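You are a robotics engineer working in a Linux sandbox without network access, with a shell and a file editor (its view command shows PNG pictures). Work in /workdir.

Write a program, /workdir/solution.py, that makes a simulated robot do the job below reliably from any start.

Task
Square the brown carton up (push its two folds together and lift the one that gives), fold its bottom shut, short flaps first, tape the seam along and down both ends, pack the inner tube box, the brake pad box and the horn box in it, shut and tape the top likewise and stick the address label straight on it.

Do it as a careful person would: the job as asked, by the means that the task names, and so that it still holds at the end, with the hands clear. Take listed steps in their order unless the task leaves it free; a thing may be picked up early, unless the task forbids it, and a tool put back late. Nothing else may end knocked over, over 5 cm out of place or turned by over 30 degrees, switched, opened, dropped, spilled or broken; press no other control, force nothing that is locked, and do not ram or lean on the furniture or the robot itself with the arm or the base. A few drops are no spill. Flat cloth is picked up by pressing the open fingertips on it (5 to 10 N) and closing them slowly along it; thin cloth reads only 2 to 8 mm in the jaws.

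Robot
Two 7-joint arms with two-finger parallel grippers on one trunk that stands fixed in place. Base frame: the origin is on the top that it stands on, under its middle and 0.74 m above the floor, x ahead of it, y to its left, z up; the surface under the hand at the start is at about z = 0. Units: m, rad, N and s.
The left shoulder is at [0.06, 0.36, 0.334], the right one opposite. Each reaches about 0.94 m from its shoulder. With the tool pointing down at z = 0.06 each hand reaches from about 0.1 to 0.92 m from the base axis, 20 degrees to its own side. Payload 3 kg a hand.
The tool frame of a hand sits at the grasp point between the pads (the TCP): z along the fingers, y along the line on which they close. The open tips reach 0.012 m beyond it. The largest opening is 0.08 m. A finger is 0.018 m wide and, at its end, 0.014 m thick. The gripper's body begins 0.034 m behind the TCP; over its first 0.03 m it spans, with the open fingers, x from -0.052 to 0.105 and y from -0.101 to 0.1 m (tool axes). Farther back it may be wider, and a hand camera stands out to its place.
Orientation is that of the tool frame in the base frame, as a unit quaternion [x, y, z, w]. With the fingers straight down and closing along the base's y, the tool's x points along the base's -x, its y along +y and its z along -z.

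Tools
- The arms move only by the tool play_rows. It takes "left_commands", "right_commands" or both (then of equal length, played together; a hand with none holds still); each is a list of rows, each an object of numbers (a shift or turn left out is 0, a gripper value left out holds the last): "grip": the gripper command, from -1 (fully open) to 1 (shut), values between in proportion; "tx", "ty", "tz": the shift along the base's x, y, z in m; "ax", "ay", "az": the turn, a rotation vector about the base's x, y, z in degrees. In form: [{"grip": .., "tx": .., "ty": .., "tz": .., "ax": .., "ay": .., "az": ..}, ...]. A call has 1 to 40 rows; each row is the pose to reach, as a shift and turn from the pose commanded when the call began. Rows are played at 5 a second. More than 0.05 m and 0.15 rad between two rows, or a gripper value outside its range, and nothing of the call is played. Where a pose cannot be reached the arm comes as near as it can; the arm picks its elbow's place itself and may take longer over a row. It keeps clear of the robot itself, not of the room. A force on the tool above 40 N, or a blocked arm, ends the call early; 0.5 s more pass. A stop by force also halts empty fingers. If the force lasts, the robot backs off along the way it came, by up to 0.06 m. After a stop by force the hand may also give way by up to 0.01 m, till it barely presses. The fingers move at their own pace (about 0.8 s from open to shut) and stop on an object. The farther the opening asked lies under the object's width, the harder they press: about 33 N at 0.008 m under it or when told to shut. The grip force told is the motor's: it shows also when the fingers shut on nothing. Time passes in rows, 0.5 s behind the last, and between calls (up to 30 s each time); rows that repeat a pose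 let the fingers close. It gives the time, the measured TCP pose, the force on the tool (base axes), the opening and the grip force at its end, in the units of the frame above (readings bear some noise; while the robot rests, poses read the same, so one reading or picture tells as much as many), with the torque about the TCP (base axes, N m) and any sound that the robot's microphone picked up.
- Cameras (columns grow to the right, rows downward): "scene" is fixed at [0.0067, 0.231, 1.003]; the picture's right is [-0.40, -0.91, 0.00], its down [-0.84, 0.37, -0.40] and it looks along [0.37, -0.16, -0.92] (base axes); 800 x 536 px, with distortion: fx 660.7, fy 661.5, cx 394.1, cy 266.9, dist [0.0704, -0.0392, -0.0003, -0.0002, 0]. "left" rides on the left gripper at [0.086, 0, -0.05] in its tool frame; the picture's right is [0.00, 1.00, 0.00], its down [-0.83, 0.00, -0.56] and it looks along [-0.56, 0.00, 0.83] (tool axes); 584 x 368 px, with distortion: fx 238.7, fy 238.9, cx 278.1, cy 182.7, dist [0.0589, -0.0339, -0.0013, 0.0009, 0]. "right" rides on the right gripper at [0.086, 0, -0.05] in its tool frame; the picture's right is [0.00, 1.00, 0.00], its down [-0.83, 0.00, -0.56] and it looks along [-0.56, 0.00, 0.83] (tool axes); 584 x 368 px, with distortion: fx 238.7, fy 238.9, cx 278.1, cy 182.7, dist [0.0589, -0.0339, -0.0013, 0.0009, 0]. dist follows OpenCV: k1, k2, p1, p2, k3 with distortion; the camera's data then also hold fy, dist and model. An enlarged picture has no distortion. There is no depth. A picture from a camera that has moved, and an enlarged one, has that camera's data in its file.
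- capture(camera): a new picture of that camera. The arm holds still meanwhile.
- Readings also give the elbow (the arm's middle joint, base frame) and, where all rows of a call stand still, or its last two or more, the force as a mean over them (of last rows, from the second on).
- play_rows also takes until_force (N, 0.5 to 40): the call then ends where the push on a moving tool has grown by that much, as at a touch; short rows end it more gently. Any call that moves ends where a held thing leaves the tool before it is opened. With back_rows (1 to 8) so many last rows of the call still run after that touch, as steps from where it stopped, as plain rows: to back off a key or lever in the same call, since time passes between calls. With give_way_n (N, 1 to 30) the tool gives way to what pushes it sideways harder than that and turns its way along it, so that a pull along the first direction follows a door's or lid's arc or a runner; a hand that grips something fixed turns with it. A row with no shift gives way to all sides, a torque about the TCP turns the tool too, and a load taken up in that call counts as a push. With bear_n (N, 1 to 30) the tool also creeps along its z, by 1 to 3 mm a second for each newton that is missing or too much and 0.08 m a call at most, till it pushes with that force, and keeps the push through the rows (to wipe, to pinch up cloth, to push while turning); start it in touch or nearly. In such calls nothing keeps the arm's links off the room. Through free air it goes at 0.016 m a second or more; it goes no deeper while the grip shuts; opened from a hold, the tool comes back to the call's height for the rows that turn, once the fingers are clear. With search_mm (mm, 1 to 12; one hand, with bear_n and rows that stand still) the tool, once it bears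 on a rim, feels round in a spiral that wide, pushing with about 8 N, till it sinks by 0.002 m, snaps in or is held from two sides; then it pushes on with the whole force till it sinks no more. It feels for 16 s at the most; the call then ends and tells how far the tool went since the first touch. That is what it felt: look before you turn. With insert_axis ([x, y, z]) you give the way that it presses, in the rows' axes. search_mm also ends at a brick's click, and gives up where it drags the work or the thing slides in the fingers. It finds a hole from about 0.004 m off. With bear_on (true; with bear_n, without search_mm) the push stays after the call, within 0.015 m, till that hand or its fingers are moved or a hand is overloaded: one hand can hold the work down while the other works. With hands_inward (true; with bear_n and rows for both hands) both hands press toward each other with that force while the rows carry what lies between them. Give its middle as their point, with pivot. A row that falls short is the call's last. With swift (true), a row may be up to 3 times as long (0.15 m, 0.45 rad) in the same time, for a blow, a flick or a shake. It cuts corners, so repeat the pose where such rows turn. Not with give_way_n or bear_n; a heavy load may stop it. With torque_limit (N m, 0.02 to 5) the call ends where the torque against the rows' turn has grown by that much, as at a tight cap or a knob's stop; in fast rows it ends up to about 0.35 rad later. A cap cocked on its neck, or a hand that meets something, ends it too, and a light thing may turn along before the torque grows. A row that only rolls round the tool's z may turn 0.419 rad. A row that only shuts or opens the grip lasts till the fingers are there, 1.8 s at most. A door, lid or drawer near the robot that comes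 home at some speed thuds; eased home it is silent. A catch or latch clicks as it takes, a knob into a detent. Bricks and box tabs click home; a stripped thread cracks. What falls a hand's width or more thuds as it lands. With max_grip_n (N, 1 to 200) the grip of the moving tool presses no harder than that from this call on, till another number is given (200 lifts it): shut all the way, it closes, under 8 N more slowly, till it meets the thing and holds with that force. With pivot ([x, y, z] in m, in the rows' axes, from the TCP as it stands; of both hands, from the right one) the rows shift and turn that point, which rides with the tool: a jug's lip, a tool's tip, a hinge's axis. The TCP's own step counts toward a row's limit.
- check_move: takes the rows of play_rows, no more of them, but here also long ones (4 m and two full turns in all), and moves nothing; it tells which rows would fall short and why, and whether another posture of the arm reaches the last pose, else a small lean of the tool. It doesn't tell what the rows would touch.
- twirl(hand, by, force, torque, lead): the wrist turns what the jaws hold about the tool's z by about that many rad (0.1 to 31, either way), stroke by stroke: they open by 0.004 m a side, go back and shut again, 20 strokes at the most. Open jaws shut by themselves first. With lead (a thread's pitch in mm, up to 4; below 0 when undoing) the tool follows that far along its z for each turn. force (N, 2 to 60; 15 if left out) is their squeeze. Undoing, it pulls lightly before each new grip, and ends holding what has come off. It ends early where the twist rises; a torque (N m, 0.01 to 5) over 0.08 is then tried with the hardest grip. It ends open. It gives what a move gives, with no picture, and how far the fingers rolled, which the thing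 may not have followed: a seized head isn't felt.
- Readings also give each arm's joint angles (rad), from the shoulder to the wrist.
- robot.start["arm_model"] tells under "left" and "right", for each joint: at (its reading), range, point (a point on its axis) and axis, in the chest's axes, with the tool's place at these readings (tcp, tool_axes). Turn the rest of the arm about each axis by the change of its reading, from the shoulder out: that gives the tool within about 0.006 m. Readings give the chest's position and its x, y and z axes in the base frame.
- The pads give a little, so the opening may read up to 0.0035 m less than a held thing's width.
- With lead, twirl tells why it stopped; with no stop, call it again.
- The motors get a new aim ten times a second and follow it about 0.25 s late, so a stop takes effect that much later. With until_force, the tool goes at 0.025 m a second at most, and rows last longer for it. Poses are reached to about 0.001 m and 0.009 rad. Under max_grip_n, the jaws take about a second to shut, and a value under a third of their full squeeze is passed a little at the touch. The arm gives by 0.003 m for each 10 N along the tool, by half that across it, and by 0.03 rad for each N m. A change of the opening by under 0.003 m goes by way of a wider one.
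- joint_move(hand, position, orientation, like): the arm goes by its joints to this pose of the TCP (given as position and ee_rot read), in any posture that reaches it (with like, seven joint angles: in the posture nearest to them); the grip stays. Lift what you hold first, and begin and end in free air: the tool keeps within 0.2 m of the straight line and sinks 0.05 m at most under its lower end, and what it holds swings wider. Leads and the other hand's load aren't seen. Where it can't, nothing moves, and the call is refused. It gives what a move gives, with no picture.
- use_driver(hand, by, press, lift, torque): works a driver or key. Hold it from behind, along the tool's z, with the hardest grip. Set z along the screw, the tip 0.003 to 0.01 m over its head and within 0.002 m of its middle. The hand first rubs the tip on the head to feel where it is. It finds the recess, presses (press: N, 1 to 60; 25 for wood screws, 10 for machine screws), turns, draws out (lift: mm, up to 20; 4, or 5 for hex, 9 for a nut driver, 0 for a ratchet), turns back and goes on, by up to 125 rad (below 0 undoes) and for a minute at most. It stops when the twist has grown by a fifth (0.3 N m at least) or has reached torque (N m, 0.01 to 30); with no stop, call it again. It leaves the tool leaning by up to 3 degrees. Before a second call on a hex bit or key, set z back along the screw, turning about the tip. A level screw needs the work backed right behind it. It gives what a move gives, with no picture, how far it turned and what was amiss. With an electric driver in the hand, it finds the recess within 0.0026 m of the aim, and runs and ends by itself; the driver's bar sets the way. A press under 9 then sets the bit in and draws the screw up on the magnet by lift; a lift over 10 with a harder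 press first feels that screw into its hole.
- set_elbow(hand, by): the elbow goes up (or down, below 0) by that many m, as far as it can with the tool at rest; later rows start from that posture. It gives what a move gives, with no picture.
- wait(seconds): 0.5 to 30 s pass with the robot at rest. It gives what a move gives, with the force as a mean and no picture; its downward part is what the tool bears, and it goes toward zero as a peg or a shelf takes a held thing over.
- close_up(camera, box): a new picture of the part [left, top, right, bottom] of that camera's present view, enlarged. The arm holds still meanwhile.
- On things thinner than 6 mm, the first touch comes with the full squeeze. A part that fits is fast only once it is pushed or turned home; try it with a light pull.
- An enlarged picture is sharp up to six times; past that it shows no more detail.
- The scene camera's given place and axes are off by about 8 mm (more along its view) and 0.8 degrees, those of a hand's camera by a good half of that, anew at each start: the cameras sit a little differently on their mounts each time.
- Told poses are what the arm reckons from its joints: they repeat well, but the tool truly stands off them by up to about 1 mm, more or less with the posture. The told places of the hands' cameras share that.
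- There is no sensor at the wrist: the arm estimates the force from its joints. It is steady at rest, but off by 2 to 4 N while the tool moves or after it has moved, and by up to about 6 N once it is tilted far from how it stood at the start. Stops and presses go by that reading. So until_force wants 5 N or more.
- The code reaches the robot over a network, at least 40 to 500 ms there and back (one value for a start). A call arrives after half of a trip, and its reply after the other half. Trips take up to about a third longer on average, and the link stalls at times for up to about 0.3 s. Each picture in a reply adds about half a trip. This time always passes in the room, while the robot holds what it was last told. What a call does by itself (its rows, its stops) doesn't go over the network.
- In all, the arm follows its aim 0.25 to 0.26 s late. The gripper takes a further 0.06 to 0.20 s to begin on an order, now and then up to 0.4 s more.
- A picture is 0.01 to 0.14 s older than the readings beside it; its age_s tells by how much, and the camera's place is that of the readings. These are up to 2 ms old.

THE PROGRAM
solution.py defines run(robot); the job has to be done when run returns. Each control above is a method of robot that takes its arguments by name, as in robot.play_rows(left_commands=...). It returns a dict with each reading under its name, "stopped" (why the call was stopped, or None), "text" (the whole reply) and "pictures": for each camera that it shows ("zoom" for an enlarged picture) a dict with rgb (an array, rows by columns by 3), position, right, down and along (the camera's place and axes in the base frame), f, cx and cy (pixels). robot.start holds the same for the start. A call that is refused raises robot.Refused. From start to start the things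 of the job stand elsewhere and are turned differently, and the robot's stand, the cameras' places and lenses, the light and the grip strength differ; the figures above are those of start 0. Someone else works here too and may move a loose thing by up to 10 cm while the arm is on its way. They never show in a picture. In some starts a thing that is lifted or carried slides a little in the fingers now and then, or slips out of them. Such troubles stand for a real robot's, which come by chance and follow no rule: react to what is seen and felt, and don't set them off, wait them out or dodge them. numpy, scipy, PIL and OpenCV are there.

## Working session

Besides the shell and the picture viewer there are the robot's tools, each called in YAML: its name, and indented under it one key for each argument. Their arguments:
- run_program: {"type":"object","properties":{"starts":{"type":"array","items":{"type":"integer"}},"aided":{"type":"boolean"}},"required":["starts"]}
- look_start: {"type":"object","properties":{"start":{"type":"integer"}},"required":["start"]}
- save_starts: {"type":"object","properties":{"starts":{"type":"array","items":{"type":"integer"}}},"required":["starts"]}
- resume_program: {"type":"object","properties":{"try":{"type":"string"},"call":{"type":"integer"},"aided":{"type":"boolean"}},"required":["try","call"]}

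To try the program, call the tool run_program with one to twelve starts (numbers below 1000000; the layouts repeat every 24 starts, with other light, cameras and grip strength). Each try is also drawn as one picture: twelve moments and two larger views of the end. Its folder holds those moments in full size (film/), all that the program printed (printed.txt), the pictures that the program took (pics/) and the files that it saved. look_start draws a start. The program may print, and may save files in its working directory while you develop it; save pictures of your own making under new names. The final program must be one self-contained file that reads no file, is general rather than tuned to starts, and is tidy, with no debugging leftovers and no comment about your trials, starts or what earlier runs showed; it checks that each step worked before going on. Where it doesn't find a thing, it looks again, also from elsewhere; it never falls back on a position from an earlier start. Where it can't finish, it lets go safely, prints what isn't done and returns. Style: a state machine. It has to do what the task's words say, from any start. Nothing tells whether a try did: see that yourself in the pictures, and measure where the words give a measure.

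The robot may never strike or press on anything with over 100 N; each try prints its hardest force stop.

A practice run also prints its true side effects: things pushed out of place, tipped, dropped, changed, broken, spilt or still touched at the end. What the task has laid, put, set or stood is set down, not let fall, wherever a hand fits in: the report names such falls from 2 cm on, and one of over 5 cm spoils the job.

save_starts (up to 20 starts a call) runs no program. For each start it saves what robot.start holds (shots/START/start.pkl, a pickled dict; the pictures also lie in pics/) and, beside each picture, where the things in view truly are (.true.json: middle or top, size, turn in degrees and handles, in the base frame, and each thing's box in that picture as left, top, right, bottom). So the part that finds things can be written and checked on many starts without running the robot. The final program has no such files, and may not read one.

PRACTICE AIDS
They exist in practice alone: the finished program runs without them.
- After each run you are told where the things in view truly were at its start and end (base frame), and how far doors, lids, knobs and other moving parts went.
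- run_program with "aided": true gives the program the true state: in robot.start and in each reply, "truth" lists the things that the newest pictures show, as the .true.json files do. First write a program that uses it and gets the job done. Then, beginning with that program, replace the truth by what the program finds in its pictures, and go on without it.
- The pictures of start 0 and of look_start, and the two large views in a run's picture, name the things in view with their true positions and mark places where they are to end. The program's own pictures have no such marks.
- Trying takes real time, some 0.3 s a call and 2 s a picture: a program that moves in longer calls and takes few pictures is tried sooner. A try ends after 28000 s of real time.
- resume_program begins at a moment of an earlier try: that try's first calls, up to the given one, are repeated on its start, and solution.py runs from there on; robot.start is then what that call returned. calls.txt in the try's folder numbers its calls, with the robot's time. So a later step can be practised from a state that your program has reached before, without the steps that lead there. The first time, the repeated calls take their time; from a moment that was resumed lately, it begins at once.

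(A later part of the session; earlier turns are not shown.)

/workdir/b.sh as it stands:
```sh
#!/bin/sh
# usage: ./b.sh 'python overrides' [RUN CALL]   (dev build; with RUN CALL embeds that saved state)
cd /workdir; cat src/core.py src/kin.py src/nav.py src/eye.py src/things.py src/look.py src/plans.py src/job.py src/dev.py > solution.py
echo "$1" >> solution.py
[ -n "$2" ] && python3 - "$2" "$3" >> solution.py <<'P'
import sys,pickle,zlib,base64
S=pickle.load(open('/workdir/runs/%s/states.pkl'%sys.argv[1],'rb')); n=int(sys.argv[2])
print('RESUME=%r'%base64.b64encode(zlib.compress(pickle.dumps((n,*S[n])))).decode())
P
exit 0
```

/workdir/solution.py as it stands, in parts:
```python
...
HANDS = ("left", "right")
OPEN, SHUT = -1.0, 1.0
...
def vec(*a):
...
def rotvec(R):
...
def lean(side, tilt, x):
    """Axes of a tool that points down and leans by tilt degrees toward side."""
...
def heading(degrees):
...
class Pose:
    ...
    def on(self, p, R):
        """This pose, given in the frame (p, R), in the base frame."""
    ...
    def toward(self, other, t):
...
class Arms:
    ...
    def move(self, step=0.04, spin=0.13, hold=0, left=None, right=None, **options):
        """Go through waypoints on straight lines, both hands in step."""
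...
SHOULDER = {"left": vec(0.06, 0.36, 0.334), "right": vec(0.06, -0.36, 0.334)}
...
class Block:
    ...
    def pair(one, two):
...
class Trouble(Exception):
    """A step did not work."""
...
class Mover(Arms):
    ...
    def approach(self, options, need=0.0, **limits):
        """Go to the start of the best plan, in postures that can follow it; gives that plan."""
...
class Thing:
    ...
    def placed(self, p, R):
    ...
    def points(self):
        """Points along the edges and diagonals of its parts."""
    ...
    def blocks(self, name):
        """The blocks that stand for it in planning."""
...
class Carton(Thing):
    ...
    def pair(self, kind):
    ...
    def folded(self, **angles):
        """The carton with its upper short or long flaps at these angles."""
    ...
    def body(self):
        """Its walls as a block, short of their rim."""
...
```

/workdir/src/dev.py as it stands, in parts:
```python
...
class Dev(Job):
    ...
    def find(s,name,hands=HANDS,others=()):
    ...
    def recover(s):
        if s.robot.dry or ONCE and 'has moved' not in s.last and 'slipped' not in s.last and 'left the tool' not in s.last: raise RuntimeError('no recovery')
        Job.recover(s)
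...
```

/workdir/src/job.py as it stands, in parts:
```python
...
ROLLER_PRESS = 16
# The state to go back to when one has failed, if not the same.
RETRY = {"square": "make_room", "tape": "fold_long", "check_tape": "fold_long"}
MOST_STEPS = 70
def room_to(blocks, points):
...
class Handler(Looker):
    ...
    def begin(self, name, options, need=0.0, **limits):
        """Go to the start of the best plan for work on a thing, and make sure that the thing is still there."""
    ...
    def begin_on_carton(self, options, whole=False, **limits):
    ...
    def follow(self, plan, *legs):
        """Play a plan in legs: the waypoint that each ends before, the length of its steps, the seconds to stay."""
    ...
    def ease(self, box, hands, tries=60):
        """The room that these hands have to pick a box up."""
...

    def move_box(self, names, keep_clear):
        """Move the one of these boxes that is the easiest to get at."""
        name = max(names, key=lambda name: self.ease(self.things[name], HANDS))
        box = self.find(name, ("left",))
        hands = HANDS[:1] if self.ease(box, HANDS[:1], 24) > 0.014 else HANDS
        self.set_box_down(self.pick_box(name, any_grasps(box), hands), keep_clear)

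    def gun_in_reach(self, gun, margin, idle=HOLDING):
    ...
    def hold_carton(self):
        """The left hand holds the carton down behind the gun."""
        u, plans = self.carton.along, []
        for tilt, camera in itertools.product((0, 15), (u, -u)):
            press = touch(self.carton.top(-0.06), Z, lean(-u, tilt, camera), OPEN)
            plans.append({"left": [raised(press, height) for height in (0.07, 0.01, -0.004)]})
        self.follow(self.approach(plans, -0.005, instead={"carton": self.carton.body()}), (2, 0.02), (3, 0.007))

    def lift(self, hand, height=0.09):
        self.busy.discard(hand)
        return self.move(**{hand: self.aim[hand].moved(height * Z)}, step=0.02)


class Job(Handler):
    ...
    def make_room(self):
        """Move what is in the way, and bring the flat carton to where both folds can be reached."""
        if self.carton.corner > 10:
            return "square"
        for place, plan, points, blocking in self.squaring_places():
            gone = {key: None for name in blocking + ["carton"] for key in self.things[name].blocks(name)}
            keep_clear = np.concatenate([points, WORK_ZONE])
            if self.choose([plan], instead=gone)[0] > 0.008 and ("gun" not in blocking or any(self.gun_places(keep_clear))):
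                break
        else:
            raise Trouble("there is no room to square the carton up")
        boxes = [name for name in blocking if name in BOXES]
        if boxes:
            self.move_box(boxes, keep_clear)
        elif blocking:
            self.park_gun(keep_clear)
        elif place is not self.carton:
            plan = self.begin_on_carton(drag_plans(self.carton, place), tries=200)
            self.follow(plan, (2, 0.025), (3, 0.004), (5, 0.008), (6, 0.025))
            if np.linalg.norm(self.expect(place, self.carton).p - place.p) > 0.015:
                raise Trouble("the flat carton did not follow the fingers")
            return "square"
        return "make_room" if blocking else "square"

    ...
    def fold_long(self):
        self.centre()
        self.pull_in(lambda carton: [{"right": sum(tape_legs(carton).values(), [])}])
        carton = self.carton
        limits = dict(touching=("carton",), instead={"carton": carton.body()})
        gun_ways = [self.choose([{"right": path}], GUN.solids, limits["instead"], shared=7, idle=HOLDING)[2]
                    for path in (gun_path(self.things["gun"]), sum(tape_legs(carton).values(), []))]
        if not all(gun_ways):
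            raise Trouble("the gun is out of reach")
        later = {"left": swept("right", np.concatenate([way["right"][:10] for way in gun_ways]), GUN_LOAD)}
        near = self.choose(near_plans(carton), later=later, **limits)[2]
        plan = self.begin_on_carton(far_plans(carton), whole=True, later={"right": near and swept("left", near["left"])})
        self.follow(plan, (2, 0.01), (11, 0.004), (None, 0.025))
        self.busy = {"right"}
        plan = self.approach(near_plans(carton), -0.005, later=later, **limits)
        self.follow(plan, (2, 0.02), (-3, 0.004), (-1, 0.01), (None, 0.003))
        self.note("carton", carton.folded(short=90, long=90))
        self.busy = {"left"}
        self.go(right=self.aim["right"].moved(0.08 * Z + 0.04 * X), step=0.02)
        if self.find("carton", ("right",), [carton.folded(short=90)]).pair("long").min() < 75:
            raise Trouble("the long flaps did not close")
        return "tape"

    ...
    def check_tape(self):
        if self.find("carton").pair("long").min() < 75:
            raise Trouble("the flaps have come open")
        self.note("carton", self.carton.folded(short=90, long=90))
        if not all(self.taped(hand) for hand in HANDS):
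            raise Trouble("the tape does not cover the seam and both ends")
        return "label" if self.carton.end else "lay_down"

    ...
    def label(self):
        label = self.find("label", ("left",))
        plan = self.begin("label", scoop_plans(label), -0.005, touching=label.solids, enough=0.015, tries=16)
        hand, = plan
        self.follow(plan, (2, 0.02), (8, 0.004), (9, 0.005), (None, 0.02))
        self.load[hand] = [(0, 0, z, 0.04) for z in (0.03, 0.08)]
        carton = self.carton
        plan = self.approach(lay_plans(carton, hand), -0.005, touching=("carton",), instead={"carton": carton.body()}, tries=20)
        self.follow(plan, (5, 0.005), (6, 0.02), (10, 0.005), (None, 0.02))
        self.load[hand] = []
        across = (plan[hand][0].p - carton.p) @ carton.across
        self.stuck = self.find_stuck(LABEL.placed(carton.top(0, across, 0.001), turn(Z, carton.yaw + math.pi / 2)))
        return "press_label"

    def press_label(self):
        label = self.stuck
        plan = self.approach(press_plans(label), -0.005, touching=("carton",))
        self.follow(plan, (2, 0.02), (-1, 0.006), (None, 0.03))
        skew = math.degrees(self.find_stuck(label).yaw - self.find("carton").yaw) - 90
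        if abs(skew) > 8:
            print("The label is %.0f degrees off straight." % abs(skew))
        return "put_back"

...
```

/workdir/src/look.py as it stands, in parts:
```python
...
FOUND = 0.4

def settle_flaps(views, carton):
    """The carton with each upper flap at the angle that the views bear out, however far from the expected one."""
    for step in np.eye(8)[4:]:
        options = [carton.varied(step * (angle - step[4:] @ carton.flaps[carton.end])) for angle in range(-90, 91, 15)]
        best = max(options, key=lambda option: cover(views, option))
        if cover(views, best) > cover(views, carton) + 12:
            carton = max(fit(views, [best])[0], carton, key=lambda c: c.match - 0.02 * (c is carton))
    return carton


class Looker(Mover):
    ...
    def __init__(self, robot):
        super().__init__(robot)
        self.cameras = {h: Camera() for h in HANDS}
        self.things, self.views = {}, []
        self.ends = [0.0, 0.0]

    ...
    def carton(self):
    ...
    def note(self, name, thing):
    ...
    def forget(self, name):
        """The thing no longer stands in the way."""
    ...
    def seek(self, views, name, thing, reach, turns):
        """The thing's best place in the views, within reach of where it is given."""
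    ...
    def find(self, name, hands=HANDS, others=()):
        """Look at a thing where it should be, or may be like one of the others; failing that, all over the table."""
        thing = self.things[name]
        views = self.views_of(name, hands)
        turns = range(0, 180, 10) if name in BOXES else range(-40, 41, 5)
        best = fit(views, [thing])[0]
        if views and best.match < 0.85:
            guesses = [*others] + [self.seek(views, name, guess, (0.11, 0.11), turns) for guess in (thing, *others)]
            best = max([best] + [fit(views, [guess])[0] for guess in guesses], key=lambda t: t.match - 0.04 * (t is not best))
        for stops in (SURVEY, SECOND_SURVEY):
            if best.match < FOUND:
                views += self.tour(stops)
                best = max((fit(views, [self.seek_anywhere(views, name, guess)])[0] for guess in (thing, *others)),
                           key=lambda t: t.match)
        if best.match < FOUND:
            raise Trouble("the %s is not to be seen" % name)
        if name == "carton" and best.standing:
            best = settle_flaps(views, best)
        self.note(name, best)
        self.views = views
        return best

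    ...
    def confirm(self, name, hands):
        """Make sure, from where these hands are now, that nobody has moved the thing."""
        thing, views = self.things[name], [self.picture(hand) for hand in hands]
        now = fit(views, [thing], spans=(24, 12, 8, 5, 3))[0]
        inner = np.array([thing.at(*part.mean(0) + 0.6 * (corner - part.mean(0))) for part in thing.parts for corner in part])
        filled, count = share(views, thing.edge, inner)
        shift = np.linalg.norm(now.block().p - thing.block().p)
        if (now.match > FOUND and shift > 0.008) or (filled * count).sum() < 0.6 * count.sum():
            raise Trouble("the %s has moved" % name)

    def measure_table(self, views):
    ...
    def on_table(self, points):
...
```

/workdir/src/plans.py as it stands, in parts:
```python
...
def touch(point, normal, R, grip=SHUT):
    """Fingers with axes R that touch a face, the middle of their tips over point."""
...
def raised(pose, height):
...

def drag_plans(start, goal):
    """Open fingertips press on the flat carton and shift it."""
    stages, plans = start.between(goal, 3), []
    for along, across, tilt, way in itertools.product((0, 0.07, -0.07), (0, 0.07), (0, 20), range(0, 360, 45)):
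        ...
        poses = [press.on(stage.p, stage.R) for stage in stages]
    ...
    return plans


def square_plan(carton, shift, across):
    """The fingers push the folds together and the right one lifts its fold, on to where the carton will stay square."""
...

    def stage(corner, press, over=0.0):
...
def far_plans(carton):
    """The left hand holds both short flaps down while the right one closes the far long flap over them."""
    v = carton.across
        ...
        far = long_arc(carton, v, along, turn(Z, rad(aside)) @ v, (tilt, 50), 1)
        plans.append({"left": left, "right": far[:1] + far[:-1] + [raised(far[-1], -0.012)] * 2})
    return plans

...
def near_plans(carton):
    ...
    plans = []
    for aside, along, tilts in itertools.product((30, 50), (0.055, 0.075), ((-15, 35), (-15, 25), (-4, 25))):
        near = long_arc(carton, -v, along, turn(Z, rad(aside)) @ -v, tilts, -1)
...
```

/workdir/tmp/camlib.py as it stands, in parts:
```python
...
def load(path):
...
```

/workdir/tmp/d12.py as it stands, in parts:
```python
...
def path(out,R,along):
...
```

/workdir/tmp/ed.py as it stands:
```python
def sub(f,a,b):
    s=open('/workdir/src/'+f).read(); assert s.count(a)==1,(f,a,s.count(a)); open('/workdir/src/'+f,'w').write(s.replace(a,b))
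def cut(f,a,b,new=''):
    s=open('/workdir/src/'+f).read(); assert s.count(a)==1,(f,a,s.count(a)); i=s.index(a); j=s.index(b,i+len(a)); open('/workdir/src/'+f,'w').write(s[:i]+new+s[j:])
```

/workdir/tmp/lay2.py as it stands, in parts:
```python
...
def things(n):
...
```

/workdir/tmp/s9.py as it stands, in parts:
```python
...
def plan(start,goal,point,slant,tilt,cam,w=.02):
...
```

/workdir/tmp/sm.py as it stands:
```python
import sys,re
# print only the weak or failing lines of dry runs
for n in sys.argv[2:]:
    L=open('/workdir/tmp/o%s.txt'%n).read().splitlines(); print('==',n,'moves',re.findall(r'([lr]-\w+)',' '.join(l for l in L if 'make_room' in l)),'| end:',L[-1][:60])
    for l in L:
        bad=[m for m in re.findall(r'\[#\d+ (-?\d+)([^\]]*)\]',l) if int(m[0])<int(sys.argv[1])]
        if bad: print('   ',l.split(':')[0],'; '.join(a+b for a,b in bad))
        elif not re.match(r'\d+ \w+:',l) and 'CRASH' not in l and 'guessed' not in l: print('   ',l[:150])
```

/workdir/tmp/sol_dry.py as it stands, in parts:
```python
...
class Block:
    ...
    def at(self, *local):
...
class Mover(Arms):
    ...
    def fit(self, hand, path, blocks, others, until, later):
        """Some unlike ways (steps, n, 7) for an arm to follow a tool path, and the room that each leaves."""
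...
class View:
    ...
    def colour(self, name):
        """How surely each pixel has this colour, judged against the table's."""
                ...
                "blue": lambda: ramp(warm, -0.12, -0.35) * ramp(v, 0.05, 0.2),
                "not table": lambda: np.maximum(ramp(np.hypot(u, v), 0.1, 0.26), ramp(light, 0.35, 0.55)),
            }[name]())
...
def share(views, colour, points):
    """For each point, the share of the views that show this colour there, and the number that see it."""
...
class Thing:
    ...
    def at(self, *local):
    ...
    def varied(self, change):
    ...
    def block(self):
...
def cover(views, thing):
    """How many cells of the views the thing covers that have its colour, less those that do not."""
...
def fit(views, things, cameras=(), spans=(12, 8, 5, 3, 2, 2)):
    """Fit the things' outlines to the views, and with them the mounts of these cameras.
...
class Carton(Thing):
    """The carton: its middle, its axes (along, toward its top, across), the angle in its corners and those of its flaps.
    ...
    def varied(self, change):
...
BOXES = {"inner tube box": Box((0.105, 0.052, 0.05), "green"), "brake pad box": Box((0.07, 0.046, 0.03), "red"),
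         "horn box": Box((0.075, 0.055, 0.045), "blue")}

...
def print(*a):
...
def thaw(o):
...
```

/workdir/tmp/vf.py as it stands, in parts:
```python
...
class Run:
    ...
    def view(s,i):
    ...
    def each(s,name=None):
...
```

```bash
cd /workdir && ./b.sh ''; python3 tmp/lr.py 057_start5 0 244 262 left,right | grep -v joint | cut -c1-200; echo; python3 tmp/lr.py 057_start5 0 281 303 left,right | cut -c1-200; echo; python3 tmp/lr.py 057_start3 0 566 578 left,right | cut -c1-200
```

```text
244 play_ l[217 0 182] z[ 17 0 -99] F[-1 -1 6] w79.6 r[383 64 258] z[-25 -12 -96] F[ 4 -1 -1] w0.0 C[274 2 132] 1.0 [101 -10 100 -62]
245 play_ l[217 1 200] z[ 17 0 -98] F[ 2 -2 0] w79.6 r[309 67 198] z[-69 -34 -64] F[ 2 -4 24] w0.0 C[269 3 131] 2.8 [ 90 90 90 -60]
246 play_ l[217 1 291] z[ 17 0 -98] F[ 2 -2 1] w79.6 r[309 67 198] z[-69 -34 -64] F[ 1 -5 24] w0.0 C[269 3 131] 2.8 [ 90 90 90 -60]
251 play_ l[ 86 -76 270] z[-22 -13 -97] F[-1 -3 1] w0.0 r[309 67 198] z[-69 -34 -64] F[ 0 -5 24] w0.0 C[269 3 131] 2.8 [ 90 90 90 -60]
252 play_ l[ 86 -76 210] z[-22 -13 -97] F[ 2 -1 1] w0.0 r[309 67 198] z[-69 -34 -64] F[ 0 -4 24] w0.0 C[269 3 131] 2.8 [ 90 90 90 -60]
253 play_ l[211 -76 250] z[ 22 14 -97] F[-0 -1 2] w0.0 r[310 67 198] z[-69 -33 -64] F[ 3 -2 26] w0.0 C[270 3 131] 2.9 [90 90 90 32]
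254 play_ l[238 -78 204] z[ 49 29 -82] F[-2 -3 6] w0.0 r[310 67 198] z[-69 -33 -64] F[ 3 -3 24] w0.0 C[270 3 131] 2.8 [90 90 90 84]
255 play_ l[271 -76 204] z[ 49 30 -82] F[-2 -3 2] w80.0 r[310 67 198] z[-69 -33 -64] F[ 4 -2 24] w0.0 C[271 3 131] 3.2 [90 90 90 85]
256 play_ l[272 -77 198] z[ 49 30 -82] F[0 0 9] w80.0 r[310 67 198] z[-69 -33 -64] F[ 3 -3 25] w0.0 C[271 3 131] 3.0 [90 90 90 90]
257 play_ l[273 -77 198] z[ 49 30 -82] F[ 3 -3 8] w79.6 r[348 66 270] z[-69 -33 -64] F[-0 0 -1] w0.0 C[272 6 131] 3.0 [90 49 90 90]
260 wait l[273 -77 198] z[ 49 30 -82] F[ 2 -3 8] w80.0 r[318 -77 451] z[ -1 3 -100] F[ 1 1 -1] w0.0 C[272 6 131] 3.1 [90 49 90 90]

281 play_ l[273 -77 198] z[ 49 30 -82] F[ 2 -2 7] w80.0 r[ 282 -460 62] z[-21 2 -98] F[-0 0 -6] w22.0 C[272 6 131] 3.0 [90 48 90 90]
282 play_ l[273 -77 198] z[ 49 30 -82] F[ 1 -2 7] w80.0 r[ 321 -460 131] z[-21 3 -98] F[-1 -1 -5] w22.0 C[272 6 131] 3.0 [90 48 90 90]
283 joint l[273 -77 198] z[ 49 30 -82] F[ 1 -2 8] w80.0 r[ 382 -384 295] z[-54 34 -77] F[-0 2 -5] w22.0 C[272 6 131] 3.0 [90 48 90 90]
284 joint l[272 -77 198] z[ 49 30 -82] F[ 1 -2 9] w80.0 r[238 118 424] z[-71 20 -67] F[-1 1 -2] w22.0 C[272 6 131] 2.9 [90 48 90 90]
285 joint l[272 -77 198] z[ 49 30 -82] F[ 1 -2 10] w80.0 r[263 215 429] z[-98 -3 21] F[-1 -1 -5] w22.0 C[272 6 131] 2.9 [90 48 90 90]
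286 wait l[272 -77 198] z[ 49 30 -82] F[ 1 -2 10] w80.0 r[263 215 429] z[-98 -3 21] F[-1 -1 -4] w22.0 C[272 6 131] 2.9 [90 48 90 90]
288 play_ l[272 -77 198] z[ 49 30 -82] F[ 2 -1 9] w80.0 r[264 205 319] z[-98 -3 18] F[ 0 -0 -3] w22.0 C[272 6 131] 2.9 [90 48 90 90]
289 play_ l[272 -77 198] z[ 49 30 -82] F[ 2 -2 10] w80.0 r[265 180 320] z[-98 -3 19] F[-1 4 -2] w22.0 C[272 6 131] 3.0 [90 48 90 90] rip
290 play_ l[272 -77 198] z[ 49 30 -82] F[ 2 -2 9] w80.0 r[268 124 382] z[-98 -5 19] F[-1 2 8] w22.0 C[272 5 131] 2.9 [90 48 90 90]
291 play_ l[272 -77 198] z[ 49 30 -82] F[ 2 -2 8] w80.0 r[268 125 382] z[-98 -4 19] F[-1 2 10] w22.0 C[272 5 131] 2.9 [90 48 90 90]
292 play_ l[272 -76 285] z[ 49 29 -82] F[ 1 -2 -0] w80.0 r[268 125 382] z[-98 -4 19] F[-1 1 9] w22.0 C[272 5 131] 2.8 [90 40 90 90]
293 joint l[190 -27 241] z[ 26 44 -86] F[ 1 -3 -1] w80.0 r[268 125 382] z[-98 -4 19] F[-1 1 9] w22.0 C[271 5 131] 2.8 [90 40 90 90]
294 joint l[ 87 -178 468] z[ 15 7 -99] F[ 2 -2 -2] w80.0 r[268 125 382] z[-98 -4 19] F[-1 1 9] w22.0 C[271 5 131] 2.7 [90 40 90 90]
295 joint l[ 45 -195 586] z[ 4 -9 -100] F[ 1 -2 0] w80.0 r[268 125 382] z[-98 -4 19] F[-1 2 9] w22.0 C[271 5 131] 2.7 [90 40 90 90]
296 play_ l[ 46 -195 616] z[ 4 -9 -100] F[ 1 0 -2] w80.0 r[268 125 382] z[-98 -5 19] F[0 2 9] w22.0 C[271 5 131] 2.7 [90 40 90 90]
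297 joint l[503 154 782] z[ 41 -27 -87] F[ 2 -2 -2] w80.0 r[268 124 382] z[-98 -5 19] F[-0 1 10] w22.0 C[271 5 131] 2.9 [90 40 90 90]
298 joint l[484 550 415] z[ 0 0 -100] F[ 2 -3 0] w80.0 r[268 124 382] z[-98 -5 19] F[ 0 0 10] w22.0 C[271 5 131] 2.9 [90 40 90 90]
299 play_ l[484 550 415] z[ 0 0 -100] F[ 2 -4 -0] w80.0 r[ 285 -211 346] z[-97 -19 13] F[-0 -0 2] w22.0 C[269 5 131] 2.8 [90 40 90 90] snap
300 joint l[269 65 267] z[ 0 -0 -100] F[ 1 -1 1] w80.0 r[ 285 -211 346] z[-97 -19 13] F[-1 -0 0] w22.0 C[269 5 131] 2.7 [90 40 90 90]
301 play_ l[269 65 267] z[ 0 0 -100] F[ 2 -1 1] w80.0 r[ 285 -211 346] z[-97 -19 13] F[-1 -0 -0] w22.0 C[269 5 131] 2.8 [90 40 90 90]
302 play_ l[272 62 218] z[ 4 -0 -100] F[ 3 -0 26] w80.0 r[ 284 -210 346] z[-97 -20 13] F[-2 1 2] w22.0 C[274 5 131] 3.1 [90 59 90 90]
303 play_ l[270 64 196] z[ 1 0 -100] F[-2 -3 7] w79.6 r[ 284 -211 347] z[-97 -18 13] F[-2 -1 3] w22.0 C[276 5 131] 3.2 [90 89 90 90]

566 play_ l[274 -66 118] z[ 51 27 -82] F[-0 -0 8] w80.1 r[284 194 239] z[-97 3 22] F[ 3 -3 -5] w22.0 C[277 -6 52] -0.9 [90 90 90 90]
567 play_ l[274 -66 118] z[ 51 27 -82] F[-0 -1 8] w80.1 r[283 170 240] z[-97 3 22] F[ 3 2 -5] w22.0 C[277 -6 52] -0.9 [90 90 90 90] rip
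568 play_ l[274 -66 118] z[ 51 27 -82] F[-1 -1 7] w80.1 r[282 115 303] z[-97 3 23] F[ 2 -0 6] w22.0 C[277 -6 52] -0.9 [90 90 90 90] rip, rip, rip
569 play_ l[274 -66 118] z[ 51 27 -82] F[-1 -1 8] w80.1 r[282 114 303] z[-97 3 22] F[ 3 -0 9] w22.0 C[277 -6 52] -0.9 [90 90 90 90]
570 play_ l[273 -65 205] z[ 51 27 -82] F[ 3 -4 1] w80.1 r[282 114 302] z[-97 3 23] F[ 3 -1 9] w22.0 C[277 -6 52] -0.9 [90 90 90 90]
571 joint l[222 -61 450] z[ 64 17 -75] F[ 3 -0 2] w80.1 r[282 114 302] z[-97 3 22] F[ 3 -0 8] w22.0 C[277 -6 52] -0.9 [90 90 90 90]
572 joint l[547 242 534] z[ 45 22 -87] F[ 1 -1 -0] w80.1 r[282 114 302] z[-97 3 22] F[ 2 -1 9] w22.0 C[277 -6 52] -0.9 [90 90 90 90]
573 joint l[484 550 415] z[ 0 0 -100] F[ 1 -1 1] w80.1 r[282 114 302] z[-97 3 22] F[ 2 -1 8] w22.0 C[277 -6 52] -0.9 [90 90 90 90]
574 play_ l[484 549 415] z[ 0 0 -100] F[ 2 -1 -0] w80.1 r[ 276 -222 268] z[-98 -15 15] F[ 3 -1 3] w22.0 C[277 -6 52] -0.9 [90 90 90 90] rip, rip, rip, rip, rip
575 joint l[278 54 188] z[ 0 -0 -100] F[0 1 0] w80.1 r[ 276 -222 268] z[-98 -15 15] F[ 4 -2 3] w22.0 C[277 -6 52] -0.9 [90 90 90 90]
576 play_ l[279 54 188] z[ 0 -0 -100] F[ 2 0 -0] w80.1 r[ 276 -222 268] z[-98 -15 15] F[ 3 -2 3] w22.0 C[277 -6 52] -0.9 [90 90 90 90]
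577 play_ l[278 54 128] z[ 0 -0 -100] F[-1 0 2] w80.1 r[ 276 -222 268] z[-98 -15 15] F[ 3 -1 3] w22.0 C[277 -6 52] -0.9 [90 90 90 90]
578 play_ l[279 54 116] z[ -0 0 -100] F[0 0 2] w80.1 r[ 276 -222 268] z[-98 -15 15] F[ 3 -2 -2] w22.0 C[277 -6 52] -0.9 [90 90 90 90] stopped in row 3 (left hand): the force on the tool passed its lim
```

```bash
cd /workdir && cat tmp/vf.py | head -40; grep -n capture runs/057_start0/calls.txt | sed -n '/46[0-9] \|47[0-9] /p' | tr '\n' ';'; ls runs/057_start0/pics/*.png | wc -l; python3 - <<'E'
import pickle,glob
for run,calls in (('057_start0',range(462,478)),('057_start5',range(257,265)),('057_start12',range(172,182))):
    L=[e for e in pickle.load(open('/workdir/runs/%s/log.pkl'%run,'rb')) if e[0]!='refused']
    caps=[i for i,e in enumerate(L) if e[0]=='capture']; P=sorted(glob.glob('/workdir/runs/%s/pics/*.png'%run))
    print(run,len(caps),len(P),[(i,P[k].split('/')[-1]) for k,i in enumerate(caps) if i in calls])
E
```

```text
# offline replay of recorded finds
import sys; sys.path.insert(0,'/workdir'); sys.path.insert(0,'/workdir/tmp')
import camlib, pickle, glob, os
for f in ('core','kin','nav','eye','things','look','plans','job','dev'): exec(compile(open('/workdir/src/%s.py'%f).read(),f,'exec'))
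np.set_printoptions(precision=0,suppress=True,linewidth=200)
exec('def draw'+open('/workdir/tmp/vt.py').read().split('def draw')[1])
class Run:
    def __init__(s,d):
        d=glob.glob('/workdir/runs/%s*'%d)[0]; s.meta,s.finds,cams=pickle.load(open(d+'/views.pkl','rb')); s.cams=thaw(cams)
        s.files=[f for f in sorted(glob.glob(d+'/pics/*.png'),key=lambda f:int(os.path.basename(f).split('_')[0])) if '/000_' not in f and 'scene' not in f]
        s.files=s.files[len(s.files)-len(s.meta):]
    def view(s,i):
        h,x,r=s.meta[i]; pic=camlib.load(s.files[i]); v=View(pic,s.cams[h],x,r); v.rgb=pic['rgb']; return v
    def each(s,name=None):
        for state,n,g,o,i,j,T,c in s.finds:
            if name in (None,n): yield state,n,thaw(g),[thaw(k) for k in o],[s.view(k) for k in range(i,j)],{k:t for k,t in T.items() if t.get('n',0)>=c-8}
462:462 919.3 s capture;465:465 924.3 s capture;468:468 931.9 s capture;472:472 940.8 s capture;100
057_start0 97 100 [(462, '490_right.png'), (465, '497_right.png'), (468, '508_left.png'), (472, '515_right.png')]
057_start5 52 55 [(261, '271_right.png'), (264, '280_left.png')]
057_start12 52 55 [(173, '188_left.png'), (178, '190_right.png'), (180, '201_left.png')]
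```

```bash
cd /workdir/tmp && sed -n '/^def draw/,$p' vt.py | head -14; cat > q4.py <<'E'
from vf import *
from PIL import Image
ims=[]
for run,calls in (('057_start0',(465,468,472)),('057_start5',(261,264)),('057_start12',(178,180))):
    L=[e for e in pickle.load(open('/workdir/runs/%s/log.pkl'%run,'rb')) if e[0]!='refused']
    caps=[i for i,e in enumerate(L) if e[0]=='capture']; R=Run(run)
    for c in calls:
        v=R.view(caps.index(c)); ims.append(v.rgb)
        if c==472: ims.append(np.uint8(255*v.colour('not table'))[...,None].repeat(3,2))
ims+=[ims[0]*0]*(-len(ims)%3)
Image.fromarray(np.vstack([np.hstack(ims[i:i+3]) for i in range(0,len(ims),3)])).save('m.png')
E
python3 q4.py
```

```text
def draw(v,things,scale=1):
    im=cv2.resize(np.ascontiguousarray(v.rgb[:,:,::-1]),None,fx=scale,fy=scale,interpolation=cv2.INTER_CUBIC)
    m=cv2.resize(np.uint8(v.clear<5),im.shape[1::-1],interpolation=cv2.INTER_NEAREST)>0; im[m]=im[m]//2+np.uint8([60,0,60])
    for t in things:
        a,b,s,n=outline(v,t); c=t.corners(); px,d=v.project(c[a]+s*(c[b]-c[a])); ok=v.sees(px,d)
        if not ok.any(): continue
        off,cl=edges(v,t.edge,px[ok],n[ok],3)
        for p,o,q in zip(px[ok],off,cl): cv2.circle(im,tuple(((p+.5)*scale).astype(int)),1,(0,255,0) if q>.35 and abs(o)<1.5 else (0,0,255),-1)
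    return im
def sheet(ims,cols,path='/workdir/tmp/a.png'):
    ims=list(ims)+[np.zeros_like(ims[0])]*(-len(ims)%cols); cv2.imwrite(path,np.vstack([np.hstack(ims[i:i+cols]) for i in range(0,len(ims),cols)]))
```

View /workdir/tmp/m.png

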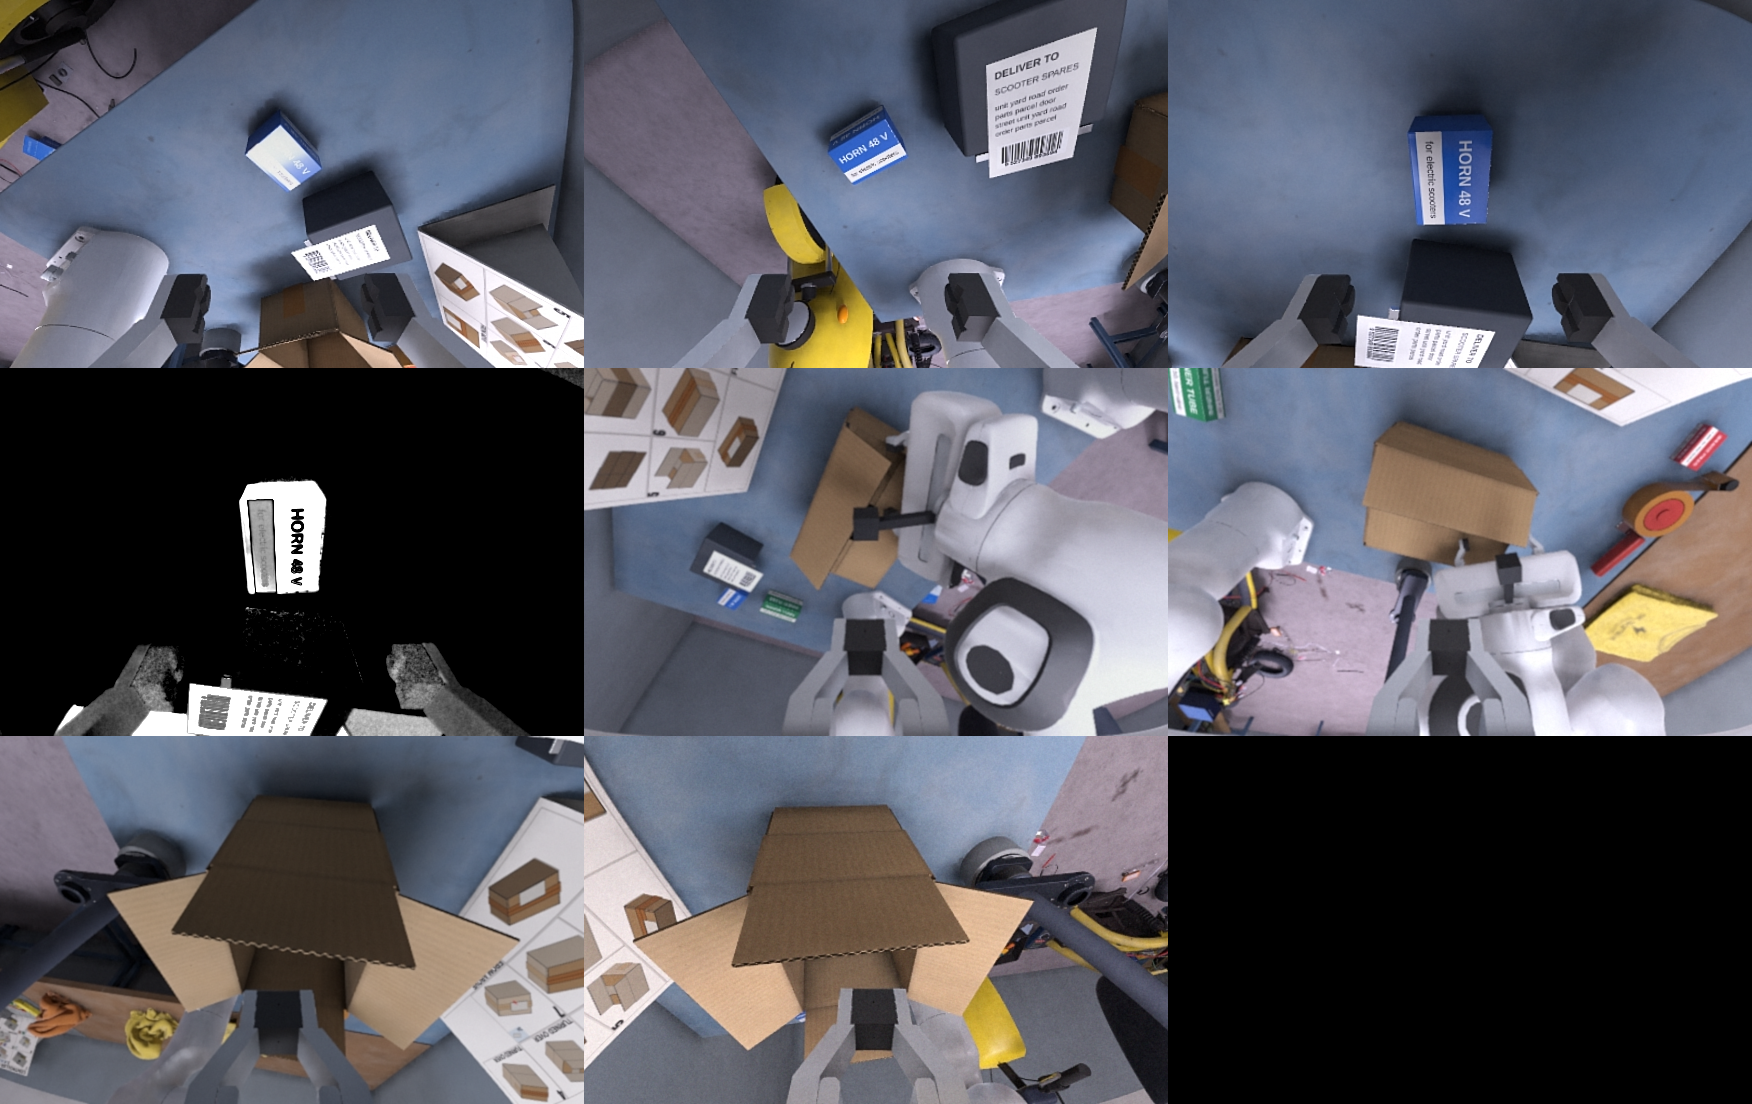

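```bash
cd /workdir/tmp && cat > q5.py <<'E'
from vf import *
np.set_printoptions(precision=1,suppress=True,linewidth=200)
def conf(views,thing):
    now = fit(views, [thing], spans=(24, 12, 8, 5, 3))[0]; stay=fit(views,[thing],spans=(6,4,3))[0]
    inner = np.array([thing.at(*part.mean(0) + 0.6 * (corner - part.mean(0))) for part in thing.parts for corner in part])
    filled, count = share(views, thing.edge, inner)
    print('now m%.2f d%.1f  stay m%.2f d%.1f  fill %.2f'%(now.match,1e3*np.linalg.norm(now.block().p - thing.block().p),stay.match,1e3*np.linalg.norm(stay.block().p - thing.block().p),(filled*count).sum()/count.sum()))
for run,st,name,calls in (('057_start0',488,'horn box',(472,)),('057_start12',172,'carton',(178,180))):
    L=[e for e in pickle.load(open('/workdir/runs/%s/log.pkl'%run,'rb')) if e[0]!='refused']
    caps=[i for i,e in enumerate(L) if e[0]=='capture']; R=Run(run); S=pickle.load(open('/workdir/runs/%s/states.pkl'%run,'rb'))
    st=max(k for k in S if k<=st+3); thing=thaw(S[st][1])['things'][name]; V=[R.view(caps.index(c)) for c in calls]
    print(st,thing.p*1e3); conf(V,thing)
    for d in ((.015,0,0),(0,.02,0),(.03,.03,0)): conf(V,thing.varied(np.pad(d,(0,len(thing.slack)-3))))
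R=Run('057_start5')
for state,n,g,o,V,T in R.each('carton'):
    if state=='fold_long':
        b=fit(V,[g])[0]; print(b.match,b.flaps[0],cover(V,b))
        for k in (1,3):
            f=b.flaps.copy(); f[0,k]=48; c=Carton(b.p,b.R,b.corner,f); print(k,cover(V,c)); c=fit(V,[c])[0]; print(c.match,c.flaps[0],cover(V,c))
E
python3 q5.py
```

```text
488 [421.6 419.1  22.5]
now m0.85 d2.3  stay m0.86 d2.3  fill 0.53
now m0.85 d12.9  stay m0.33 d7.0  fill 0.99
now m0.85 d19.3  stay m0.40 d5.5  fill 0.64
now m0.03 d12.1  stay m0.03 d12.0  fill 0.25
173 [273.3   0.7 132.5]
now m0.66 d10.0  stay m0.63 d9.4  fill 0.99
now m0.67 d24.9  stay m0.24 d12.8  fill 0.98
now m0.67 d20.3  stay m0.29 d16.2  fill 0.96
now m0.29 d31.8  stay m0.03 d4.0  fill 0.81
0.7957446808510639 [90.  89.3 88.8 89.1] 1511.6934
1 1506.5645
0.9094827586206896 [90.  49.7 87.6 88.9] 1500.5645
3 1487.6934
0.7416666666666667 [90.  89.5 87.8 52.6] 1480.6934
```

```bash
cd /workdir && python3 - <<'E'
import sys; sys.path.insert(0,'tmp')
from ed import *
sub('plans.py','''    for aside, along, tilts in itertools.product((30, 50), (0.055, 0.075), ((-15, 35), (-15, 25), (-4, 25))):''',
'''    for (aside, along), tilts in itertools.product(((30, 0.055), (40, 0.064), (50, 0.055), (50, 0.07)),
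                                                   ((-15, 35), (-15, 25), (-4, 25))):''')
sub('plans.py','''    """The left hand holds both short flaps down while the right one closes the far long flap over them."""''',
'''    """The right hand closes the far long flap; the left one holds both short flaps down, unless a long one does that."""''')
sub('plans.py','''        plans.append({"left": left, "right": far[:1] + far[:-1] + [raised(far[-1], -0.012)] * 2})
''','''        plans.append({"left": left} if carton.pair("long").max() < 20 else {})
        plans[-1]["right"] = far[:1] + far[:-1] + [raised(far[-1], -0.012)] * 2
''')
cut('plans.py','def drag_plans(start, goal):','def square_plan(','''def drag_plans(start, goal, points, grip):
    """Fingertips press on a thing, at one of these points of its own, and slide it."""
    stages, plans = [Pose(start.p, start.R).toward(Pose(goal.p, goal.R), t) for t in (0, 0.5, 1)], []
    for point, tilt, way in itertools.product(points, (0, 20, 40)[:2 + (grip == SHUT)], range(0, 360, 45)):
        press = touch(point, Z, lean(heading(way), tilt, -heading(way)), grip)
        poses = [press.on(stage.p, stage.R) for stage in stages]
        plans += [{hand: [raised(poses[0], 0.07), raised(poses[0], 0.012)] + poses + [raised(poses[-1], 0.07)]}
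                  for hand in HANDS]
    return plans


''')
sub('job.py','''            plan = self.begin_on_carton(drag_plans(self.carton, place), tries=200)
            self.follow(plan, (2, 0.025), (3, 0.004), (5, 0.008), (6, 0.025))
''','''            spots = [vec(along, across, 0.0058 - place.p[2]) for along in (0, 0.07, -0.07) for across in (0, 0.07)]
            self.follow(self.begin_on_carton(drag_plans(self.carton, place, spots, OPEN), tries=200), *DRAGGING)
''')
sub('job.py','''# The state to go back to''','''# The legs of a drag; it meets the thing slowly.
DRAGGING = (2, 0.025), (3, 0.003), (5, 0.008), (6, 0.025)
# The state to go back to''')
sub('job.py','''        box = self.find(name, ("left",))
        hands = HANDS[:1] if''','''        box = self.find(name, ("left",))
        if self.ease(box, HANDS, 250) < 0.011:
            box = self.draw_out(name)
        hands = HANDS[:1] if''')
sub('job.py','''    def move_box(self, names, keep_clear):''','''    def draw_out(self, name):
        """Slide a box by its top to where a grasp fits, away from the nearer arm's base."""
        box = self.things[name]
        out = min((box.p - shoulder for shoulder in SHOULDER.values()), key=np.linalg.norm)
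        self.forget(name)
        goals = [box.placed(box.p + far * heading(way), box.R) for far in (0.04, 0.07, 0.1) for way in range(0, 360, 30)
                 if heading(way) @ out > -0.02]
        goals = [goal for goal in goals if self.on_table(goal.points())
                 and room_to(self.blocks.values(), np.linspace(box.points(), goal.points(), 4)) > 0.008]
        goal = max([box] + goals, key=lambda goal: self.ease(goal, HANDS, 40))
        self.note(name, box)
        if goal is not box:
            plans = drag_plans(box, goal, [(box.p[2] - 0.002) * Z], SHUT)
            self.follow(self.begin(name, plans, touching=(name,), tries=48), *DRAGGING)
            self.note(name, goal)
        return self.find(name, ("left",))

    def move_box(self, names, keep_clear):''')
sub('job.py','''        self.follow(self.approach(plans, -0.005, instead={"carton": self.carton.body()}), (2, 0.02), (3, 0.007))''',
'''        plan = self.approach(plans, -0.005, instead={"carton": self.carton.body()})
        self.follow(plan, (2, 0.02))
        self.move(left=plan["left"][2], step=0.003, hold=1)''')
sub('job.py','''    def lift(self, hand''','''    def flaps_shut(self, hands, *others):
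        """Whether both long flaps are seen to be shut, and not sprung back."""
        shut = self.carton.folded(short=90, long=90)
        self.note("carton", shut)
        sprung = [shut.folded(long=pair) for pair in ((48, 90), (90, 48), (48, 48))]
        return self.find("carton", hands, [*sprung, *others]).pair("long").min() > 75

    def lift(self, hand''')
sub('job.py','''        if self.find("carton", ("right",), [carton.folded(short=90)]).pair("long").min() < 75:''','''        if not self.flaps_shut(("right",), carton.folded(short=90)):''')
sub('job.py','''        if self.find("carton").pair("long").min() < 75:''','''        if not self.flaps_shut(HANDS):''')
sub('job.py','self.follow(plan, (2, 0.02), (-1, 0.006), (None, 0.03))','self.follow(plan, (2, 0.02), (-1, 0.004), (None, 0.03))')
sub('job.py','(5, 0.005), (6, 0.02), (10, 0.005), (None, 0.02)','(5, 0.005), (6, 0.02), (7, 0.003), (10, 0.005), (None, 0.02)')
sub('look.py','''        best = fit(views, [thing])[0]
        if views and best.match < 0.85:
            guesses = [*others] + [self.seek(views, name, guess, (0.11, 0.11), turns) for guess in (thing, *others)]
            best = max([best] + [fit(views, [guess])[0] for guess in guesses], key=lambda t: t.match - 0.04 * (t is not best))
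''','''        fits = [fit(views, [guess])[0] for guess in (thing, *others)]
        if views and max(found.match for found in fits) < 0.85:
            fits += [fit(views, [self.seek(views, name, guess, (0.11, 0.11), turns)])[0] for guess in (thing, *others)]
        best = max(fits, key=lambda found: found.match - 0.04 * (found is not fits[0]))
''')
sub('look.py','''        shift = np.linalg.norm(now.block().p - thing.block().p)
        if (now.match > FOUND and shift > 0.008) or (filled * count).sum() < 0.6 * count.sum():
            raise Trouble("the %s has moved" % name)
''','''        moved = apart(now, thing) > 0.008 if now.match > FOUND else (filled * count).sum() < 0.6 * count.sum()
        if moved and (name not in self.doubted or apart(thing, self.doubted[name]) > 0.006):
            self.doubted[name] = thing
            raise Trouble("the %s seems to have moved" % name)
''')
sub('look.py','''        """Make sure, from where these hands are now, that nobody has moved the thing."""''',
'''        """Make sure, from where these hands are now, that nobody has moved the thing.

        A doubt is dropped if the thing, looked for anew because of it, was found in the same place.
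        """''')
sub('look.py',"        self.things, self.views = {}, []\n","        self.things, self.doubted, self.views = {}, {}, []\n")
sub('look.py','''def settle_flaps(''','''def apart(one, two):
    return np.linalg.norm(one.p - two.p) + 0.08 * np.linalg.norm(rotvec(one.R @ two.R.T))


def settle_flaps(''')
sub('dev.py',"'has moved' not in s.last","'have moved' not in s.last")
E
./b.sh ''; cp solution.py tmp/sol_dry2.py; python3 tmp/sm.py 12 $(seq 1 11) $(seq 13 23) | grep -v "spread_long 8\|make_room .* at gun roll 5" | cut -c1-130;  SOL=/workdir/tmp/sol_dry2.py tmp/all.sh 21 5; python3 tmp/sm.py 12 21 5 | cut -c1-200; head -5 tmp/o21.txt | cut -c1-200
```

```text
== 1 moves ['l-brak', 'l-inne', 'l-gun', 'r-gun'] | end: 484 finish:
== 2 moves ['l-horn', 'r-inne', 'r-gun'] | end: 452 finish:
== 3 moves ['r-inne', 'r-gun'] | end: 463 finish:
    301 pack 9 |l joints 9@2/5
== 4 moves ['r-horn', 'l-inne'] | end: 449 finish:
    71 invert 3 apart 185 arms 140 |l joints 54@2/24 at label 1 |r joints 5@2/24
    195 lay_down 11 apart 185 arms 99 |l joints 11@22/24 at label 4 |r joints 15@22/24
== 5 moves ['l-inne', 'r-brak', 'l-gun', 'r-gun', 'r-brak'] | end: 550 finish:
    98 square 11 apart 180 arms 103 |l joints 11@0/34 at table 6 |r pole 24@4/34
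    343 pack 10 |r wall 63@0/5 at gun head 3
    404 fold_long 7 |l pole 7@2/19
    488 label 10 apart 16 arms 17 |l joints 10@0/18 |r joints 18@14/18
    519 put_back 4 apart 244 arms 279 |l self 29@0/9 at feeder 1 |r joints 23@0/9
== 6 moves ['l-horn', 'r-inne', 'r-gun'] | end: 449 finish:
    46 make_room 11 |r joints 20@3/7 at carton 4
    93 invert 9 apart 185 arms 133 |l self 59@21/24 at feeder 4 |r joints 9@2/24
== 7 moves ['l-brak', 'l-horn', 'l-inne'] | end: 457 finish:
== 8 moves ['l-brak', 'r-horn', 'r-gun'] | end: 456 finish:
== 9 moves ['l-brak', 'l-inne'] | end: 445 finish:
== 10 moves ['l-horn', 'r-gun'] | end: 428 finish:
== 11 moves ['r-inne', 'l-gun', 'r-gun'] | end: 526 finish:
    101 invert 11 apart 202 arms 138 |l joints 13@1/24 |r leaflet 11@20/24
    217 lay_down 6 apart 202 arms 145 |l joints 12@22/24 |r leaflet 6@3/24
    384 fold_long 7 |l pole 7@2/19
    423 tape 9 |r leaflet 9@29/37
    466 label 10 apart 13 arms 27 |l pole 12@10/18 |r joints 10@0/18
== 13 moves ['l-brak', 'l-horn', 'l-inne', 'r-gun'] | end: 465 finish:
== 14 moves ['r-gun'] | end: 428 finish:
    256 pack 7 |l joints 7@2/5
    313 fold_long 7 |l pole 7@2/19
    395 label 10 apart 13 arms 27 |l pole 12@10/18 |r joints 10@0/18
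== 15 moves ['l-inne', 'r-gun'] | end: 445 finish:
    329 fold_long 7 |l pole 7@2/19
    412 label 10 apart 13 arms 18 |l joints 19@14/18 |r joints 10@0/18
== 16 moves ['l-inne', 'r-gun'] | end: 435 finish:
== 17 moves ['r-gun'] | end: 452 finish:
    288 pack 7 |l joints 7@2/5 at feeder 4
    424 put_back 6 apart 215 arms 155 |l joints 6@10/11 |r joints 8@0/11
== 18 moves ['r-gun'] | end: 463 finish:
    429 put_back 8 apart 215 arms 155 |l joints 8@10/11 |r joints 10@0/11
== 19 moves ['l-brak', 'l-inne', 'r-gun'] | end: 457 finish:
== 20 moves ['l-inne', 'r-gun'] | end: 489 finish:
    346 fold_long 7 |l pole 7@2/19
    428 label 10 apart 13 arms 27 |l pole 12@10/18 |r joints 10@0/18
    458 put_back 4 apart 215 arms 154 |l joints 4@0/11 |r joints 5@0/11
== 21 moves ['l-horn', 'r-brak'] | end: 440 finish:
    27 make_room 6 |r other arm 6@4/5 at brake pad box 4
    117 fold_long 9 |l pole 16@2/19
    139 tape 9 |r other arm 9@0/7 at gun roll 5
== 22 moves ['l-brak', 'l-horn', 'l-inne', 'r-gun'] | end: 465 finish:
== 23 moves ['l-brak', 'l-horn', 'r-gun'] | end: 522 finish:
    29 make_room 9 |l joints 20@0/5 at label 3
    490 put_back 7 apart 215 arms 155 |l joints 7@10/11 |r joints 10@0/11
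== 21 moves ['l-horn', 'r-brak'] | end: 454 finish:
    133 fold_long 9 |l pole 16@2/19
    154 tape 9 |r other arm 9@0/7 at gun roll 5
    233 spread_long 8 apart 36 arms 29 |l pole 8@9/14 |r self 29@0/14
== 5 moves ['l-inne', 'r-brak', 'l-gun', 'r-gun', 'r-brak'] | end: 549 finish:
    98 square 11 apart 180 arms 103 |l joints 11@0/34 at table 6 |r pole 24@4/34
    283 spread_long 8 apart 36 arms 29 |l pole 8@9/14 |r self 29@0/14 at leaflet 5
    343 pack 10 |r wall 63@0/5 at gun head 3
    404 fold_long 4 |l pole 4@2/19
    485 label 10 apart 16 arms 17 |l joints 10@0/18 |r joints 18@14/18
    518 put_back 4 apart 244 arms 279 |l self 29@0/9 at feeder 1 |r joints 23@0/9
0 survey:
14 make_room: [#3 15] l-horn put[44. 43.]
27 make_room: [#43 13 |r other arm 13@0/8] [#13 15] r-brak put[ 62. -42.]
56 make_room: [#0 25]
67 square: [#3 15]
```

```bash
cd /workdir; ./b.sh 'QUIET=True'
```

```text
(no output)
```

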